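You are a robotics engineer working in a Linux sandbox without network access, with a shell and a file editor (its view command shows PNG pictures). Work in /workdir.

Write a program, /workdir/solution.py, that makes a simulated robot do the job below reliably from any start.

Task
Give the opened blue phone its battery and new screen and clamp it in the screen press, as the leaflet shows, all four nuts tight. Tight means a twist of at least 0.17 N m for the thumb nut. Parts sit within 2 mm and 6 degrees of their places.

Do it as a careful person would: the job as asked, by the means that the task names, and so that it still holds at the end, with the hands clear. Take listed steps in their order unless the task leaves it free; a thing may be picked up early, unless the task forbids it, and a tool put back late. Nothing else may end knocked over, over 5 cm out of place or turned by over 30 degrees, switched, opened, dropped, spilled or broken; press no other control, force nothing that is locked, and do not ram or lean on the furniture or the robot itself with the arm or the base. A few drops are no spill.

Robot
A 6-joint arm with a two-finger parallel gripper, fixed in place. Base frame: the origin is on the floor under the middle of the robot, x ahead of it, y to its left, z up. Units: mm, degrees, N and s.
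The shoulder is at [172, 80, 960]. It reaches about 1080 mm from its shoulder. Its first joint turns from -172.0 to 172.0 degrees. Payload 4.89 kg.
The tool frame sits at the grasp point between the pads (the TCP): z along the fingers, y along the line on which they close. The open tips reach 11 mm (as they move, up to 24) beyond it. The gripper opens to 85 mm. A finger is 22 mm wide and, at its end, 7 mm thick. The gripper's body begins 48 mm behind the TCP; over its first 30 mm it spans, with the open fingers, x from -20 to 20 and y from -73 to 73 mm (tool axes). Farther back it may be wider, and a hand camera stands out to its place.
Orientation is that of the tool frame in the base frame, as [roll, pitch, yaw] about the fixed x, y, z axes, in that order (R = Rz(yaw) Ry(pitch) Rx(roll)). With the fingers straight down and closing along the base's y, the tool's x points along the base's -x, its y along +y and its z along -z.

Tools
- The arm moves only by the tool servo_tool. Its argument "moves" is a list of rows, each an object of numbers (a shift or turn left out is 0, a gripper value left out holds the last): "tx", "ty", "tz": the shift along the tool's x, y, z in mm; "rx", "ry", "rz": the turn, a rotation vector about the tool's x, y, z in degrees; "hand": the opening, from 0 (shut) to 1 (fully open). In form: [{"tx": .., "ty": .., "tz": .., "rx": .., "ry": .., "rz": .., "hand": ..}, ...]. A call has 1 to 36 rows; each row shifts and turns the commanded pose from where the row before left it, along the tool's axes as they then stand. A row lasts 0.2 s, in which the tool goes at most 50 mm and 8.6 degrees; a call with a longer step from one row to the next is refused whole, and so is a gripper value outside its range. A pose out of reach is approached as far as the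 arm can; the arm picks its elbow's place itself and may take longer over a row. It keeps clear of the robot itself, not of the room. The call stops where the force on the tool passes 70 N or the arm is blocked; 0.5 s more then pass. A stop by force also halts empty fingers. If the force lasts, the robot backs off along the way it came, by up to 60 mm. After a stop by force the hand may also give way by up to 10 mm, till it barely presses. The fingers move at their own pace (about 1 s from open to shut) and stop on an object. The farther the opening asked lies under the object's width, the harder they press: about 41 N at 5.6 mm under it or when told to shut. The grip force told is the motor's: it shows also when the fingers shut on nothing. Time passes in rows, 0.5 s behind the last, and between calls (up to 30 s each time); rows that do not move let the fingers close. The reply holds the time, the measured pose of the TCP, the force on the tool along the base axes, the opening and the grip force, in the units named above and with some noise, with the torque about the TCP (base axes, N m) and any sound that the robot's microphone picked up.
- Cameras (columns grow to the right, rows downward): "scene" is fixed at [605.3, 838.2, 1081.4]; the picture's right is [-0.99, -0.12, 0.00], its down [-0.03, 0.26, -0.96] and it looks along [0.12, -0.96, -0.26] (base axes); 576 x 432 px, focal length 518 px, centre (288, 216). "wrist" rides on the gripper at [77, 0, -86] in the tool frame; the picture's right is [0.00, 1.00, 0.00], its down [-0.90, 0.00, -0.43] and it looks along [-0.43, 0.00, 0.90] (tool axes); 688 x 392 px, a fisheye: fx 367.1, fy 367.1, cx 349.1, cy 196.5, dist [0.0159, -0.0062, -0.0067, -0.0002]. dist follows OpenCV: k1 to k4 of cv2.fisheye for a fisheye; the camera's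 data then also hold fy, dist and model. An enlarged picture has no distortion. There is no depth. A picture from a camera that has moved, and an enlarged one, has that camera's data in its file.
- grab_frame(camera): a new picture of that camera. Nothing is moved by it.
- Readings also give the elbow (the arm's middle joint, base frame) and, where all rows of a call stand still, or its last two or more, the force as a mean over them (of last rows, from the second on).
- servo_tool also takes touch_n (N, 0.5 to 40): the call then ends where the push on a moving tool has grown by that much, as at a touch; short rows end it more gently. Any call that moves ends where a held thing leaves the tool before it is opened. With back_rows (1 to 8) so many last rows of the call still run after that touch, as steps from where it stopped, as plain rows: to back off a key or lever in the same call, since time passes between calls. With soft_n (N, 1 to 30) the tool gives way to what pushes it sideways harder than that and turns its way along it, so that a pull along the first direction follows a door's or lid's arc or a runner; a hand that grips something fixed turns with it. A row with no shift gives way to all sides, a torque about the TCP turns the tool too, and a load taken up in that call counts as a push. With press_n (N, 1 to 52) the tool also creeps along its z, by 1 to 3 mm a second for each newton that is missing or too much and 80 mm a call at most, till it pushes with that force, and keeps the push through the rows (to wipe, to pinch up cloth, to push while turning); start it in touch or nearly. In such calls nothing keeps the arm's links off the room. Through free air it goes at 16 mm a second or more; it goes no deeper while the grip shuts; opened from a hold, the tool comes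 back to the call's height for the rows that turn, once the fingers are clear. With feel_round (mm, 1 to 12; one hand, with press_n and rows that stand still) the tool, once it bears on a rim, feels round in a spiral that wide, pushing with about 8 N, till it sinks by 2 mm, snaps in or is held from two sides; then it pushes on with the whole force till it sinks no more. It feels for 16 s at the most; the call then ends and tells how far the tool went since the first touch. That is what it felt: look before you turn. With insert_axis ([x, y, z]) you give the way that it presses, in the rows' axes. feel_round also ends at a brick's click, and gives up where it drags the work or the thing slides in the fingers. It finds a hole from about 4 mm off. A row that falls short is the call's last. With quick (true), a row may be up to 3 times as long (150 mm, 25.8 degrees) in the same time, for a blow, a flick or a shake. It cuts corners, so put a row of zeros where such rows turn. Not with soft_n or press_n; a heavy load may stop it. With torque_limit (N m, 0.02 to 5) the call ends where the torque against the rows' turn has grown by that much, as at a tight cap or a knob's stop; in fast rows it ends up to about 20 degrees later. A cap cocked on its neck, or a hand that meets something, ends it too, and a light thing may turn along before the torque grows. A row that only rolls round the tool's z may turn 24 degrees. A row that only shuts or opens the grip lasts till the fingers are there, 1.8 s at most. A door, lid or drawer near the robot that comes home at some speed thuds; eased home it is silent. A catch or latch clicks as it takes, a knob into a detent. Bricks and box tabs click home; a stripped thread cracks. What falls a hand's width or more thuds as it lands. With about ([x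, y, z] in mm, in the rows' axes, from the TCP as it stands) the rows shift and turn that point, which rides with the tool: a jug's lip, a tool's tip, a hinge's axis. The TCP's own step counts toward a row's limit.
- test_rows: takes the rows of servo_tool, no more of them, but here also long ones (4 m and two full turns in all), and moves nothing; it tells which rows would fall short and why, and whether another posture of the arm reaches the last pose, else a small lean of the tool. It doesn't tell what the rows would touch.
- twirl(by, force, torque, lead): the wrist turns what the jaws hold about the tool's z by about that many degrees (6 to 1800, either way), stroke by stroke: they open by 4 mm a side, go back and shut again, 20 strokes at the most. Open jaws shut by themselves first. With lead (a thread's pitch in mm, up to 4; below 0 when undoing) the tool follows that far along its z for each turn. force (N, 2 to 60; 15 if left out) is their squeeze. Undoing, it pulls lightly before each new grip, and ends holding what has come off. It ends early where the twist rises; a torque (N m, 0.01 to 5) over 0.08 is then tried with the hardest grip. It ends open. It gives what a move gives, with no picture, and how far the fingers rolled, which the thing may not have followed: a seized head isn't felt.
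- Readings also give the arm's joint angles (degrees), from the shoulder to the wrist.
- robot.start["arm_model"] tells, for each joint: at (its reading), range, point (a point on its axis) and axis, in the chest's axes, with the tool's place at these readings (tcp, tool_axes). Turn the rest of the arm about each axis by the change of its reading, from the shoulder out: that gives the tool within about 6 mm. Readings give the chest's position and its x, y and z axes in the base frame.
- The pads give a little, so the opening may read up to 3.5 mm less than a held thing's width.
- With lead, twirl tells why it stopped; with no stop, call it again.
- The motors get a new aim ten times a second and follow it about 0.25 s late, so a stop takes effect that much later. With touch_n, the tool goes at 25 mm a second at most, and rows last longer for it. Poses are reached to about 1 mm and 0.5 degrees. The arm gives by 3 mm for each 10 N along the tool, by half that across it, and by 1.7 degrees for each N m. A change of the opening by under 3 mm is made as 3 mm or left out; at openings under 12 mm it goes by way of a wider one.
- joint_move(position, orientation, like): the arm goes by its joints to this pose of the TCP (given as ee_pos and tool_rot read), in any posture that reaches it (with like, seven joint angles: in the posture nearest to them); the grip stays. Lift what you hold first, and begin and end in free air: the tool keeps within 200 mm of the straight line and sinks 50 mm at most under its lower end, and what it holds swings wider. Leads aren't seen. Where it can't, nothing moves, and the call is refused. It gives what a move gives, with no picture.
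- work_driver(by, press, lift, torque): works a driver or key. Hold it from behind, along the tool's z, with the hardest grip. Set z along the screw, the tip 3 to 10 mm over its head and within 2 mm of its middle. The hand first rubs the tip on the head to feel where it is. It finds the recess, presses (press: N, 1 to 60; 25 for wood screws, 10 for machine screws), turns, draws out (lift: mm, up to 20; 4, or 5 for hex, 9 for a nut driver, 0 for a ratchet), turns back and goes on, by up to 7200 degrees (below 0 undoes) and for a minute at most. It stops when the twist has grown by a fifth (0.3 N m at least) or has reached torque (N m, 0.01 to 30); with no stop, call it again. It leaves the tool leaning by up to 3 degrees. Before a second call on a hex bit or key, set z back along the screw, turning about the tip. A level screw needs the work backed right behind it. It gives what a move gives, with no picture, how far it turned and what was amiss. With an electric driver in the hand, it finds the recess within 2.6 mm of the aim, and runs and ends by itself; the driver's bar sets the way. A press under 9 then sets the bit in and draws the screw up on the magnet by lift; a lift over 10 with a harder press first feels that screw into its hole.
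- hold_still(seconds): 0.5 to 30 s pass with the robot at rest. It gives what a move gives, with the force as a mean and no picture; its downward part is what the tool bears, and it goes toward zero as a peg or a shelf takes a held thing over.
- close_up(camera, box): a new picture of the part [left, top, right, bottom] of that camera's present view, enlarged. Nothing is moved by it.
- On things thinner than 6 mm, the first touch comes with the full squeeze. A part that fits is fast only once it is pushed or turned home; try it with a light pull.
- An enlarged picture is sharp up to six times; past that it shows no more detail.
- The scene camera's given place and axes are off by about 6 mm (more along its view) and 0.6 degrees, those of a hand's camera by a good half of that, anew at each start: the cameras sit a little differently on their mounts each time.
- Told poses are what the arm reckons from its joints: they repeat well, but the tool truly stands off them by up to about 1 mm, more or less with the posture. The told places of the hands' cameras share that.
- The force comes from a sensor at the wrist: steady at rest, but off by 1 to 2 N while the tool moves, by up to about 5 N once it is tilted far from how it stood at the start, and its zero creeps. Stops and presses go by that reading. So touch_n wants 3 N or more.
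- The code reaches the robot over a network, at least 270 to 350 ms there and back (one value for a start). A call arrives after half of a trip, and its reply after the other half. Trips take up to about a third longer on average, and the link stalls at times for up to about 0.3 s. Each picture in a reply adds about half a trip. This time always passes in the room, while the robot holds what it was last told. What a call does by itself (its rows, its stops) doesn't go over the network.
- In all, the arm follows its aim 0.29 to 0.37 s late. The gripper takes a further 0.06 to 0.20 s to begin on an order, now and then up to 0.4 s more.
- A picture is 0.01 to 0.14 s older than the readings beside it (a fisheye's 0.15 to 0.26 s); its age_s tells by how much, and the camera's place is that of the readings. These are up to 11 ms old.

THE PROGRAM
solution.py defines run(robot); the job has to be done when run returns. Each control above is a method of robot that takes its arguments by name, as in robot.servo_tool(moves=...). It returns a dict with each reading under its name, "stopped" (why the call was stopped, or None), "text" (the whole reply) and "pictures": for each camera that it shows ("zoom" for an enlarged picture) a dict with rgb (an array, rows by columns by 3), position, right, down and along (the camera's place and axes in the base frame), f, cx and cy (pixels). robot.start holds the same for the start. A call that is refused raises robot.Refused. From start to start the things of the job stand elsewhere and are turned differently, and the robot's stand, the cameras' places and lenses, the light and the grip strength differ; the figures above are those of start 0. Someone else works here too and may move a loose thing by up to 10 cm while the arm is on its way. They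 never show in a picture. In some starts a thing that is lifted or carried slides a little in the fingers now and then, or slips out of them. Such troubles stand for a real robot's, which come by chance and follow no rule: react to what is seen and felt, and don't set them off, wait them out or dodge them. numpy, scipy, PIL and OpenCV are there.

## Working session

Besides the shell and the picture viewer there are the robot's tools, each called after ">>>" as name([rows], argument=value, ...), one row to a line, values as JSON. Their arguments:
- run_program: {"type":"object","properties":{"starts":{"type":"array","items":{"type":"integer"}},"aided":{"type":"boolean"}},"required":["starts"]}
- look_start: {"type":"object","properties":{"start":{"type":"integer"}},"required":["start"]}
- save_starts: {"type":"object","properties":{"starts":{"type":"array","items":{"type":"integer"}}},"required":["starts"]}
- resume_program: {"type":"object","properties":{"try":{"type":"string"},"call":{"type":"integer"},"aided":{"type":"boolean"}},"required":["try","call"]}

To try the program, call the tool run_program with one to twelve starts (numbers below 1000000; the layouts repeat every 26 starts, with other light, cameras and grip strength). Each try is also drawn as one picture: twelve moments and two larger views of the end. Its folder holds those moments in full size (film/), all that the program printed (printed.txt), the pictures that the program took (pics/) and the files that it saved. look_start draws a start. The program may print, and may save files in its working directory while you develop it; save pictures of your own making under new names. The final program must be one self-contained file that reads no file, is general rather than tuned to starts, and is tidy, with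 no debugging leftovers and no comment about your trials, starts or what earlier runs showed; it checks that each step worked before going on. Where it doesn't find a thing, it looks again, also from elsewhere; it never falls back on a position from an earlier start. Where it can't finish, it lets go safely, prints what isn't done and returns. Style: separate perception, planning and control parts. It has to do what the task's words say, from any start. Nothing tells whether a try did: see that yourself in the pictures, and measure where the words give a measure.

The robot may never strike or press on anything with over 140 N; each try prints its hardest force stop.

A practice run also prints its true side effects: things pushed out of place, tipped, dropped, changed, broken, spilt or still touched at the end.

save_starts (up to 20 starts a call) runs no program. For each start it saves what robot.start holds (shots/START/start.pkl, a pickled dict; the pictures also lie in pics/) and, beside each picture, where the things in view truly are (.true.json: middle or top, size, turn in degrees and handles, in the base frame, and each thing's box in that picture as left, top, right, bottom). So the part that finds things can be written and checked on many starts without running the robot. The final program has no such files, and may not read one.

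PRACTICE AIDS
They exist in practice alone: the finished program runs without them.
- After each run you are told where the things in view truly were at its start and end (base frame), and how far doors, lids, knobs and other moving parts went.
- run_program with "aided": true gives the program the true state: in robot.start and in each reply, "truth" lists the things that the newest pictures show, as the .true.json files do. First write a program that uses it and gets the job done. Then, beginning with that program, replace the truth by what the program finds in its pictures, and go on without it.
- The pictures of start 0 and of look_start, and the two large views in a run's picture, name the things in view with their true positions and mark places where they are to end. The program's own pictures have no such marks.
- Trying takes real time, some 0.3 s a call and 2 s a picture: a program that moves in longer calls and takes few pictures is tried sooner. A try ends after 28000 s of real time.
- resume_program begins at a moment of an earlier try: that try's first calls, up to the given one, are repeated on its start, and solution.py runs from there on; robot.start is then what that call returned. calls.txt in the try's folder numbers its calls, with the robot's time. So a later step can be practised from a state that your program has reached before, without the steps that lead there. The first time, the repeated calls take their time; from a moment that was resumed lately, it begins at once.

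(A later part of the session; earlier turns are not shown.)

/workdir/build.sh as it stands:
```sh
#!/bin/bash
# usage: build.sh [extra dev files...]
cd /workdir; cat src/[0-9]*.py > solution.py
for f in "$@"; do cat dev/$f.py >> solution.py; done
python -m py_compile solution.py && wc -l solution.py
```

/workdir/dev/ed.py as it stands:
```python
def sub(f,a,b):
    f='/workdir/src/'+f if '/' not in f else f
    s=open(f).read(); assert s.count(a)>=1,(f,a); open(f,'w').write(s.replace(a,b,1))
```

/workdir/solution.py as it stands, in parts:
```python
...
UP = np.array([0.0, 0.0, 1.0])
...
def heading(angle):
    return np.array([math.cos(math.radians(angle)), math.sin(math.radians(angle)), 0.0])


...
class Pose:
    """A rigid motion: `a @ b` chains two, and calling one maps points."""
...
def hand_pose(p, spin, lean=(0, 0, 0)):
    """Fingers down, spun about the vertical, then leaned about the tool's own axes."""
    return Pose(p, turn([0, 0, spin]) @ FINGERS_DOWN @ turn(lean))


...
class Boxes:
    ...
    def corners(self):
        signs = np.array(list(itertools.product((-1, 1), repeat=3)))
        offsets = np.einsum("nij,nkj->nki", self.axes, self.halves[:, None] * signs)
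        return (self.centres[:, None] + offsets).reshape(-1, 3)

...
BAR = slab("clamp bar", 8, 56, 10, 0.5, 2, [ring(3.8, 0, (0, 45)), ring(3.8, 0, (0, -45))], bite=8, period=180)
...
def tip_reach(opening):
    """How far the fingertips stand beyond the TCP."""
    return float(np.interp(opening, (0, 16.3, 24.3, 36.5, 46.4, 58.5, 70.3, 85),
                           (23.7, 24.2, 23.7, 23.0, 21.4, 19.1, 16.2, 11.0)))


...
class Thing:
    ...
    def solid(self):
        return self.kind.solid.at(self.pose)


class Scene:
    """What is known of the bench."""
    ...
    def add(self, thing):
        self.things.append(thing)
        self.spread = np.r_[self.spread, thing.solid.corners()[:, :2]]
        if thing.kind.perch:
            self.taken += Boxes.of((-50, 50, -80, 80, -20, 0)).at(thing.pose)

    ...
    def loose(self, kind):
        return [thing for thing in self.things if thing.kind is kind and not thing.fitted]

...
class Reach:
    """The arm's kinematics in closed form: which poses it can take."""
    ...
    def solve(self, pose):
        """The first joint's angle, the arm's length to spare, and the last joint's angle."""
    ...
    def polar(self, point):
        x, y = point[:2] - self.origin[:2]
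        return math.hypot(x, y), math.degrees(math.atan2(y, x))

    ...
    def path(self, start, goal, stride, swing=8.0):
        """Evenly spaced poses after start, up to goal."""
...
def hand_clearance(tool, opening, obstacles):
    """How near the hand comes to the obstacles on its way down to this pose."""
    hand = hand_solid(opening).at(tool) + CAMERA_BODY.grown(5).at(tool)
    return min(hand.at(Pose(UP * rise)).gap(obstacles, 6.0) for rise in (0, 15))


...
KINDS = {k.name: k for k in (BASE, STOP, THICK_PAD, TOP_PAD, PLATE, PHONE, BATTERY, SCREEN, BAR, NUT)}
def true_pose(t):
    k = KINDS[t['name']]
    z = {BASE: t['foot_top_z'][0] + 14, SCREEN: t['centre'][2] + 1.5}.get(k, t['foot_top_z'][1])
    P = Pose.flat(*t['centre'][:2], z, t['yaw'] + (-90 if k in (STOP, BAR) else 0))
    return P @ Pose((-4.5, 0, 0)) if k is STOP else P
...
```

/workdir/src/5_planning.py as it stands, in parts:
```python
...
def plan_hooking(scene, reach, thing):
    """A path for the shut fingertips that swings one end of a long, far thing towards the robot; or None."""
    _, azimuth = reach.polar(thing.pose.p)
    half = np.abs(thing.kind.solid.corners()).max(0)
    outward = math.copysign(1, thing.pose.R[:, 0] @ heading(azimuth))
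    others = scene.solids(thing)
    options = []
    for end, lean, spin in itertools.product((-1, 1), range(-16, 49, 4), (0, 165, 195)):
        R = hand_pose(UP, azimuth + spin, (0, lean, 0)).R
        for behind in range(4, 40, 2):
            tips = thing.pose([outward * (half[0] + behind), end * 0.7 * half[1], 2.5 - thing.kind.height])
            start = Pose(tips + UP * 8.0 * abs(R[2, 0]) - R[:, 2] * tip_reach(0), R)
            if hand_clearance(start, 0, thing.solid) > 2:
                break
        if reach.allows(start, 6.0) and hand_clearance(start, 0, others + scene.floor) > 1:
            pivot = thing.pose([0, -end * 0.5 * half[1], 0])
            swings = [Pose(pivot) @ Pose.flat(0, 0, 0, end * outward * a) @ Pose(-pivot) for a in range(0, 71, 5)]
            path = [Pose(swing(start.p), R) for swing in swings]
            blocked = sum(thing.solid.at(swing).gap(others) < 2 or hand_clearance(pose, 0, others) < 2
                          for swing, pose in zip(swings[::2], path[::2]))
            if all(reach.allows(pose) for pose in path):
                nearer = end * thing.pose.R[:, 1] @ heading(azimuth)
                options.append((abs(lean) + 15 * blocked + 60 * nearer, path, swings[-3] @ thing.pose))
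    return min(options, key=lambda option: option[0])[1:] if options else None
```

View /tmp/a.png

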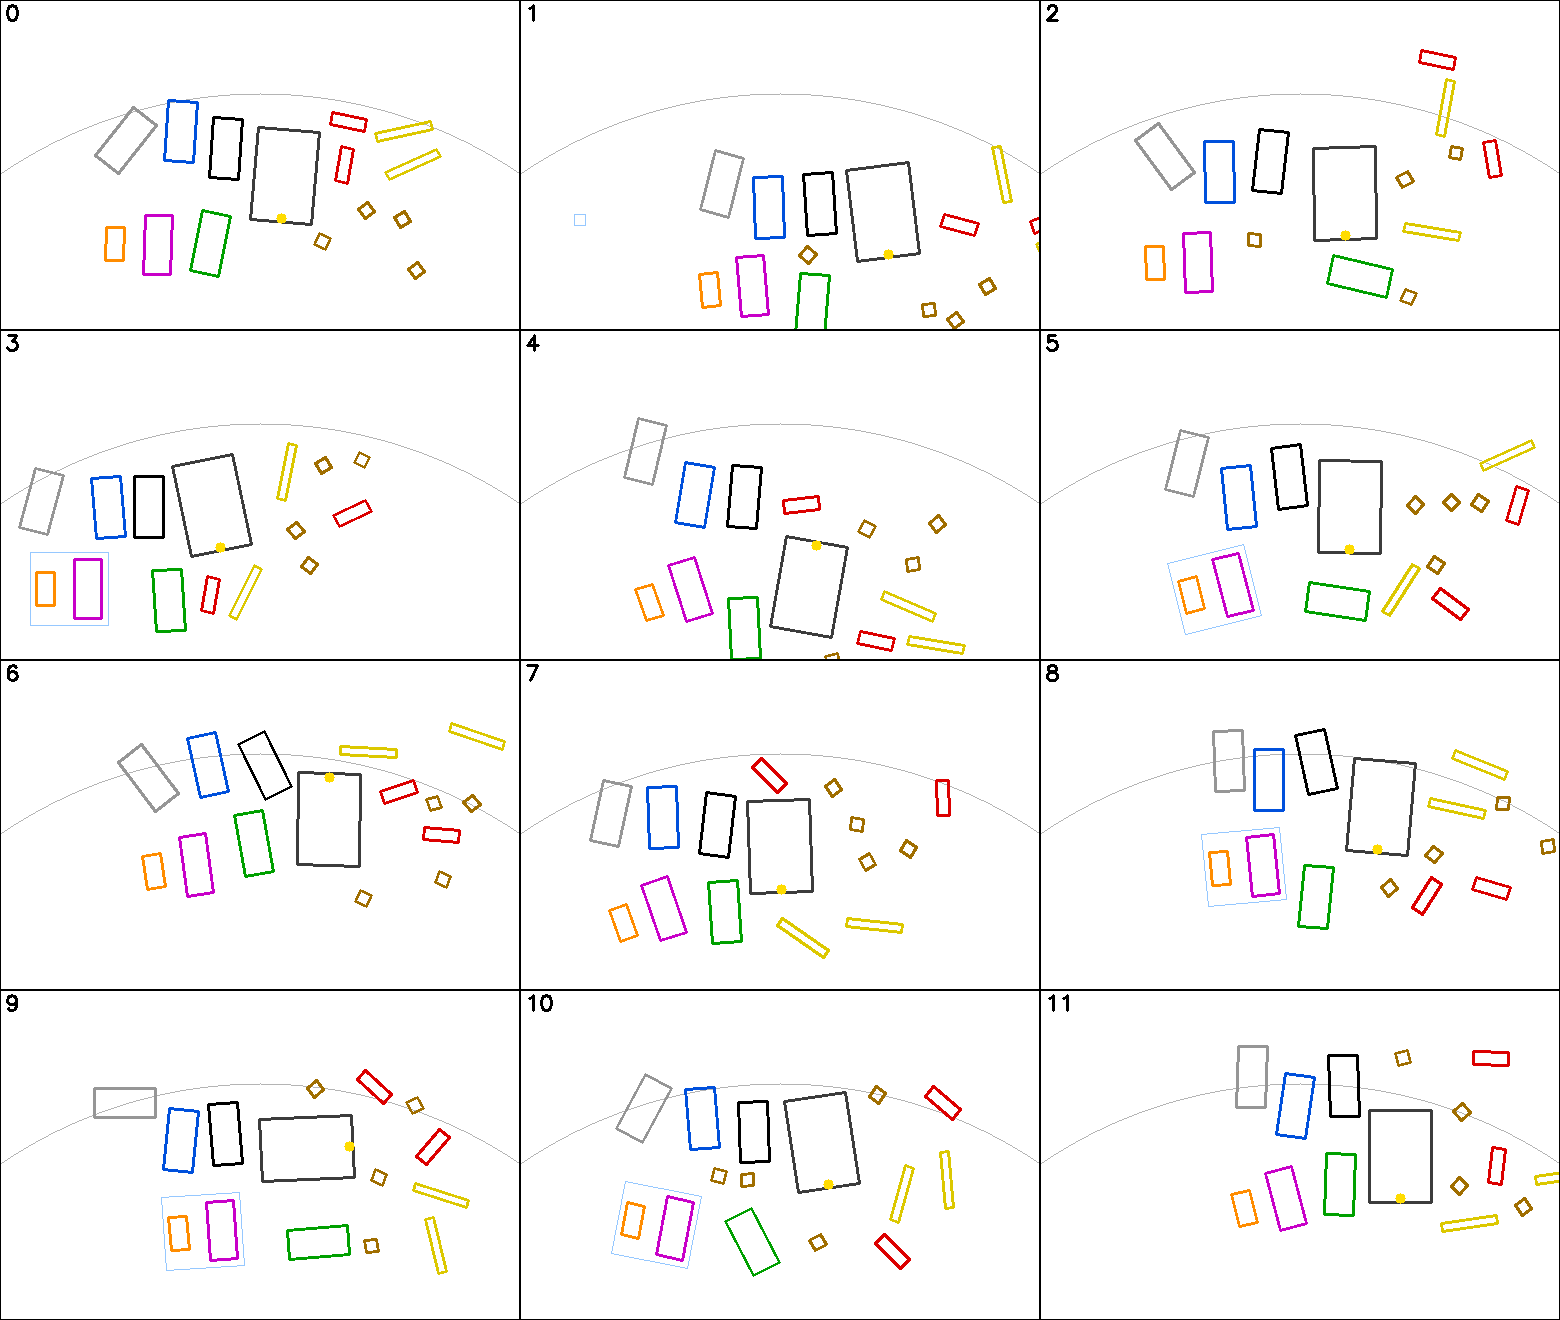

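View /tmp/b.png

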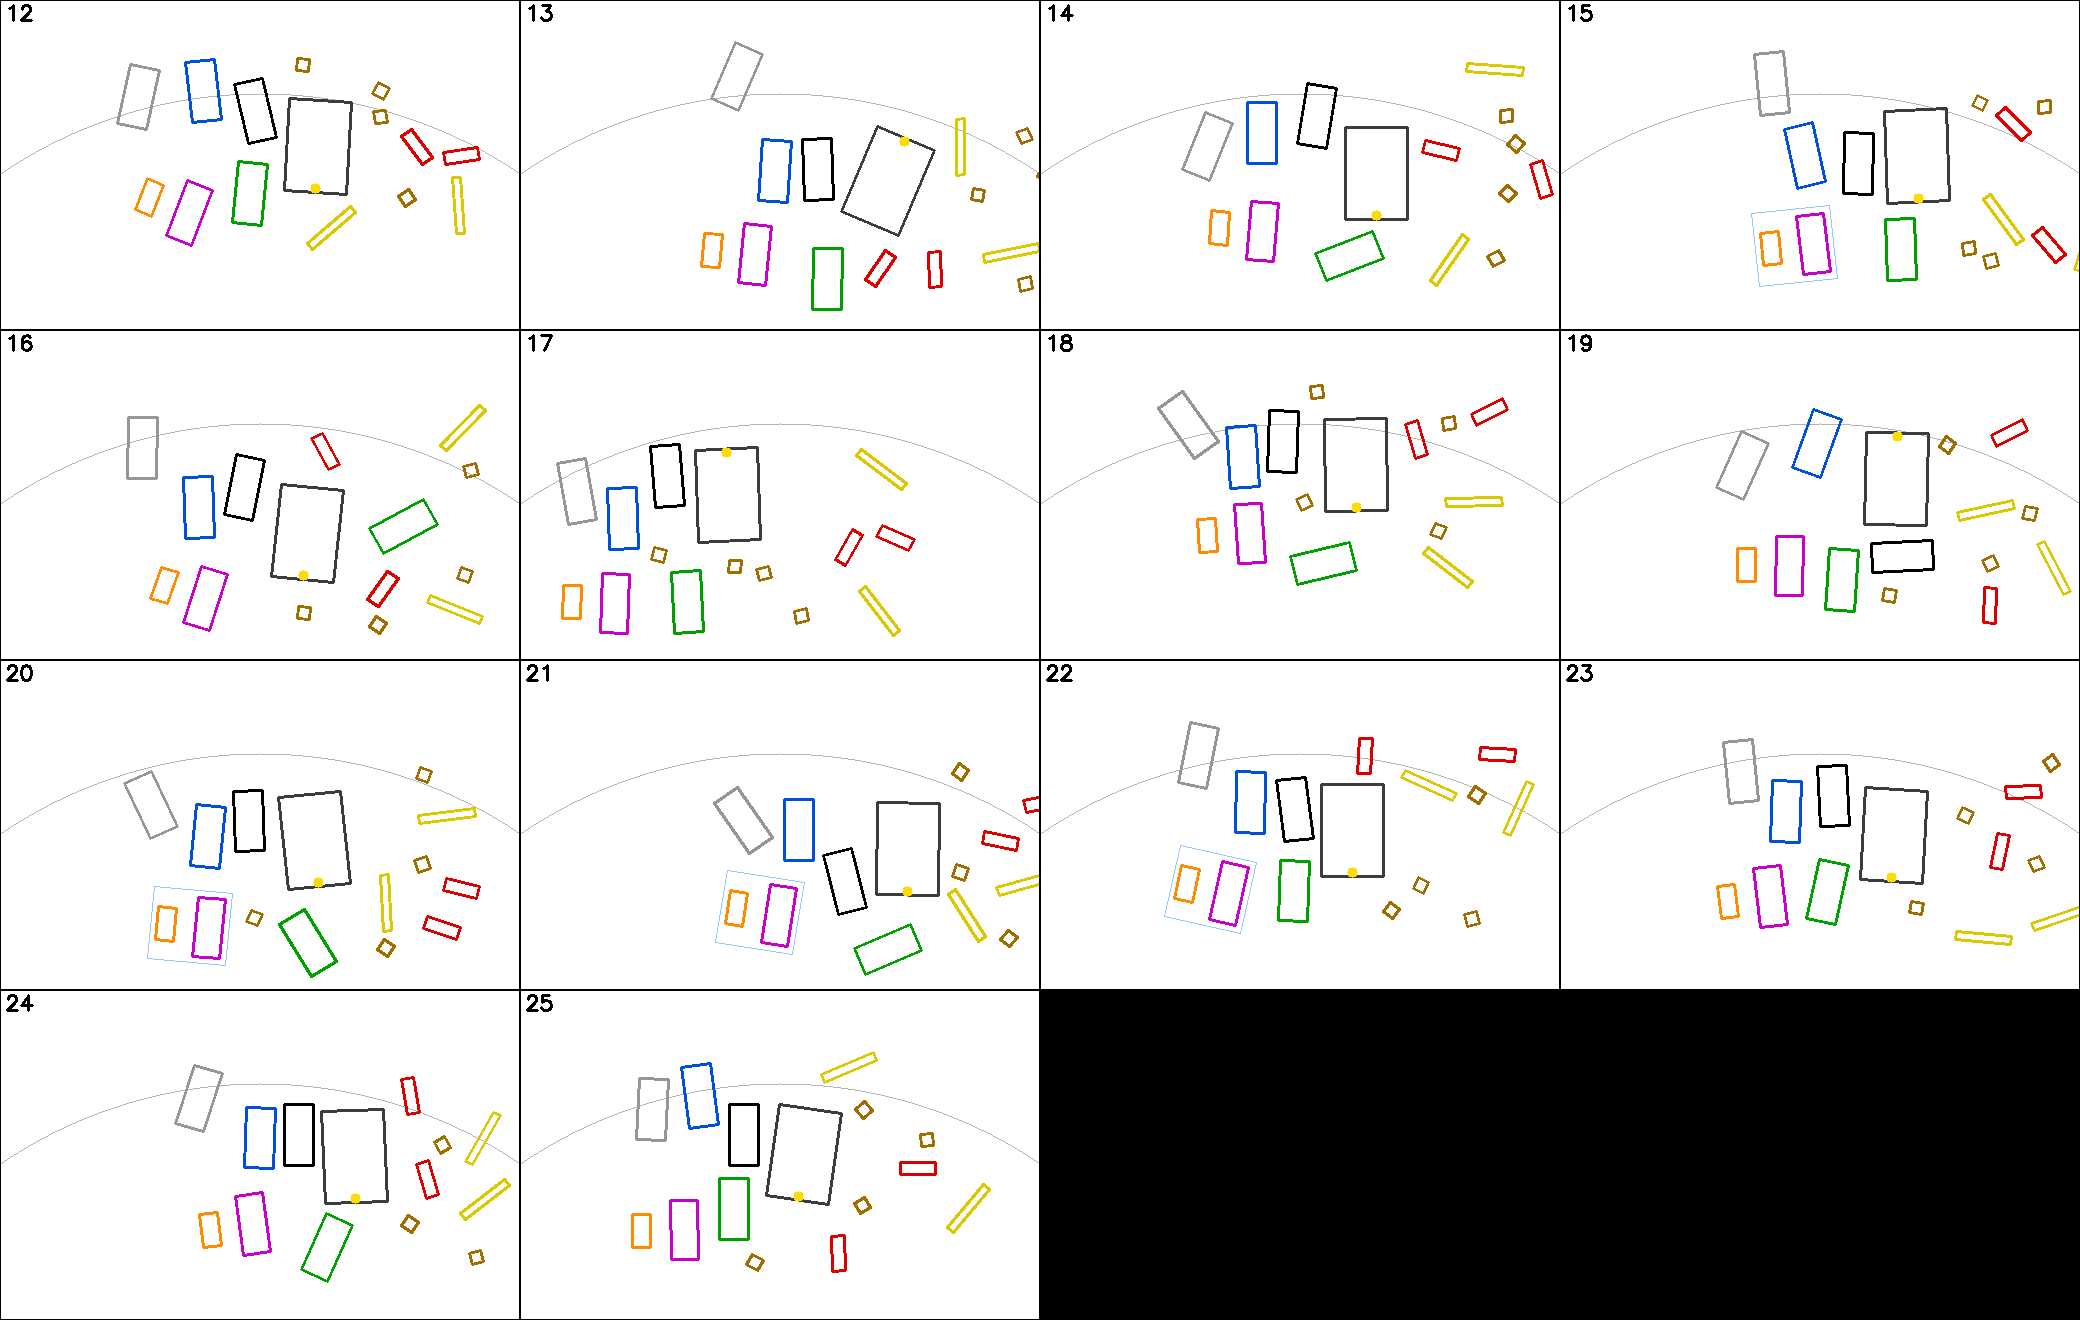

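```bash
cd /tmp && cat > /tmp/h.py <<'E'
import sys,json,pickle,time,os; os.chdir('/tmp'); out=sys.stdout; sys.path.insert(0,'/workdir')
from solution import *
import solution; sys.stdout=out
s=6
st=pickle.load(open(f'/workdir/shots/{s}/start.pkl','rb')); reach=Reach(st); T={}
for c in('scene','wrist'):
    for t in json.load(open(f'/workdir/shots/{s}/pics/000_{c}.true.json'))['things']: T[(t['name'],tuple(t['centre']))]=t
for t in T.values(): print(t['name'],t['centre'],t['yaw'],t['size'])
sc=Scene(true_pose([t for t in T.values() if t['name']=='press base'][0]))
for t in T.values():
    if t['name'] in KINDS and t['name']!='press base': sc.add(Thing(KINDS[t['name']],true_pose(t)))
thing=max(sc.loose(BAR),key=lambda t:reach.polar(t.pose.p)[0])
_, azimuth = reach.polar(thing.pose.p); print(reach.polar(thing.pose.p))
half = np.abs(thing.kind.solid.corners()).max(0)
outward = math.copysign(1, thing.pose.R[:, 0] @ heading(azimuth))
for end, lean, spin in itertools.product((-1, 1), range(36, 66, 4), (165, 190,195,205)):
    R = hand_pose(UP, azimuth + spin, (0, lean, 0)).R
    for behind in range(4, 40, 2):
        tips = thing.pose([outward * (half[0] + behind), end * 0.7 * half[1], 2.5 - thing.kind.height])
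        start = Pose(tips + UP * 8.0 * abs(R[2, 0]) - R[:, 2] * tip_reach(0), R)
        if hand_clearance(start, 0, thing.solid) > 2: break
    print(end,lean,spin,behind,np.round(reach.solve(start),1), hand_clearance(start,0,sc.floor))
E
python /tmp/h.py
```

```text
press base [851.0, -138.0, 775.0] 89.0 [124.0, 184.0, 67.0]
end stop [820.0, -363.0, 757.0] -95.0 [70.0, 25.0, 30.0]
end stop [906.0, -278.0, 757.0] -72.0 [70.0, 25.0, 30.0]
thick pad [959.0, -10.0, 746.0] 117.0 [58.0, 122.0, 8.0]
top pad [803.0, 12.0, 746.0] -80.0 [58.0, 122.0, 8.0]
opened phone [960.0, 104.0, 746.0] -78.0 [58.0, 122.0, 8.0]
flat battery [747.0, 212.0, 756.0] -82.0 [36.0, 66.0, 4.0]
new screen [760.0, 127.0, 755.0] -82.0 [54.0, 118.0, 3.0]
press plate [934.0, 223.0, 746.0] 127.0 [58.0, 122.0, 8.0]
clamp bar [986.0, -217.0, 747.0] 87.0 [112.0, 16.0, 10.0]
clamp bar [1017.0, -434.0, 747.0] 71.0 [112.0, 16.0, 10.0]
thumb nut [883.0, -348.0, 749.0] -73.0 [24.0, 24.0, 14.0]
thumb nut [693.0, -207.0, 749.0] 69.0 [24.0, 24.0, 14.0]
thumb nut [731.0, -366.0, 749.0] 68.0 [24.0, 24.0, 14.0]
thumb nut [883.0, -424.0, 749.0] -141.0 [24.0, 24.0, 14.0]
(1050.8031452179803, -24.406500370110134)
-1 36 165 20 [ -32.4  -25.4 -174.3] 4.736644243117861
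-1 36 190 20 [-36.6 -22.6 161.7] 4.736644243117875
-1 36 195 20 [-37.4 -25.3 156.8] 4.736644243117861
-1 36 205 20 [-38.8 -33.8 146.4] 4.736644243117861
-1 40 165 22 [ -32.3  -18.7 -174.5] 4.571637170935777
-1 40 190 20 [-36.9 -13.4 162.4] 4.571637170935777
-1 40 195 20 [-37.8 -16.3 157.5] 4.571637170935777
-1 40 205 22 [-39.3 -27.3 147.4] 4.571637170935763
-1 44 165 22 [ -32.2  -11.6 -174.8] 4.4160248886185975
-1 44 190 22 [-37.2  -7.9 163.1] 4.4160248886185975
-1 44 195 22 [-38.2 -10.9 158.5] 4.4160248886185975
-1 44 205 22 [-39.8 -20.4 148.5] 4.4160248886185975
-1 48 165 24 [ -32.    -8.2 -175.1] 4.270565523563582
-1 48 190 22 [-37.6  -2.1 164. ] 4.270565523563582
-1 48 195 24 [-38.5  -7.3 159.6] 4.270565523563582
-1 48 205 24 [-40.3 -17.3 149.9] 4.270565523563574
-1 52 165 24 [ -31.9   -4.6 -175.4] 4.135967739175768
-1 52 190 24 [-37.8  -0.1 165.1] 4.135967739175768
-1 52 195 24 [-38.9  -3.5 160.8] 4.135967739175768
-1 52 205 24 [-40.8 -14.  151.5] 4.135967739175764
-1 56 165 26 [ -31.8   -4.7 -175.7] 4.012887282330817
-1 56 190 26 [-38.1  -0.1 166.2] 4.012887282330817
-1 56 195 26 [-39.2  -3.7 162.2] 4.012887282330817
-1 56 205 26 [-41.2 -14.7 153.4] 4.012887282330818
-1 60 165 38 [ -31.6  -16.6 -176.1] 3.901923788642739
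-1 60 190 38 [-38.1 -11.8 167.6] 3.901923788642739
-1 60 195 38 [-39.3 -15.7 164. ] 3.901923788642739
-1 60 205 38 [-41.4 -27.3 155.8] 3.901923788642739
-1 64 165 38 [ -31.5  -18.4 -176.5] 3.8036178610987763
-1 64 190 38 [-38.3 -13.7 169. ] 3.8036178610987763
-1 64 195 38 [-39.5 -17.8 165.7] 3.8036178610987763
-1 64 205 38 [-41.7 -30.3 158.2] 3.8036178610987657
1 36 165 20 [ -27.6  -21.2 -170.4] 4.736644243117861
1 36 190 20 [-31.9 -14.  165.7] 4.736644243117875
1 36 195 20 [-32.7 -15.7 160.8] 4.736644243117861
1 36 205 20 [-34.2 -22.5 150.7] 4.736644243117861
1 40 165 22 [ -27.4  -14.8 -170.8] 4.571637170935777
1 40 190 20 [-32.1  -4.7 166.2] 4.571637170935777
1 40 195 20 [-33.   -6.6 161.5] 4.571637170935777
1 40 205 22 [-34.6 -15.8 151.6] 4.571637170935763
1 44 165 22 [ -27.2   -8.  -171.2] 4.4160248886185975
1 44 190 22 [-32.4   0.9 166.9] 4.4160248886185975
1 44 195 22 [-33.4  -1.1 162.3] 4.4160248886185975
1 44 205 22 [-35.1  -8.7 152.6] 4.4160248886185975
1 48 165 24 [ -27.    -4.9 -171.7] 4.270565523563582
1 48 190 22 [-32.6   6.8 167.6] 4.270565523563582
1 48 195 24 [-33.7   2.7 163.2] 4.270565523563582
1 48 205 24 [-35.6  -5.4 153.9] 4.270565523563574
1 52 165 24 [ -26.9   -1.6 -172.2] 4.135967739175768
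1 52 190 24 [-32.9   8.8 168.4] 4.135967739175768
1 52 195 24 [-34.    6.6 164.3] 4.135967739175768
1 52 205 24 [-36.1  -1.9 155.4] 4.135967739175764
1 56 165 26 [ -26.7   -2.1 -172.8] 4.012887282330817
1 56 190 26 [-33.1   9.  169.3] 4.012887282330817
1 56 195 26 [-34.3   6.5 165.5] 4.012887282330817
1 56 205 26 [-36.4  -2.4 157.1] 4.012887282330818
1 60 165 38 [ -26.5  -14.2 -173.4] 3.901923788642739
1 60 190 38 [-33.1  -2.7 170.4] 3.901923788642739
1 60 195 38 [-34.3  -5.4 166.9] 3.901923788642739
1 60 205 38 [-36.6 -14.9 159.2] 3.901923788642739
1 64 165 38 [ -26.3  -16.3 -174.2] 3.8036178610987763
1 64 190 38 [-33.3  -4.4 171.5] 3.8036178610987763
1 64 195 38 [-34.6  -7.3 168.4] 3.8036178610987763
1 64 205 38 [-36.9 -17.6 161.4] 3.8036178610987657
```

```bash
cd /workdir && python - <<'E'
import sys; sys.path.insert(0,'dev')
from ed import sub
sub('5_planning.py',"range(-16, 49, 4), (0, 165, 195)):","range(-16, 49, 4), (0, 170, 190)):")
sub('5_planning.py',"for behind in range(4, 40, 2):","for behind in range(4, 40):")
sub('5_planning.py',"end * 0.7 * half[1], 2.5 - thing.kind.height])","end * 0.7 * half[1], -0.55 * thing.kind.height])")
sub('5_planning.py',"if hand_clearance(start, 0, thing.solid) > 2:","if hand_clearance(start, 0, thing.solid) > 1.5:")
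E
./build.sh debug aided && python dev/plantest.py 6 8 14
```

```text
1273 solution.py
6 2s bar H-16 P-8w16 | bar H48 P24w16 | nut P-4w24
8 1s bar H20 P-8w16
14 2s bar H40 P-24w16 | nut P-4w24 | nut P-12w24
```

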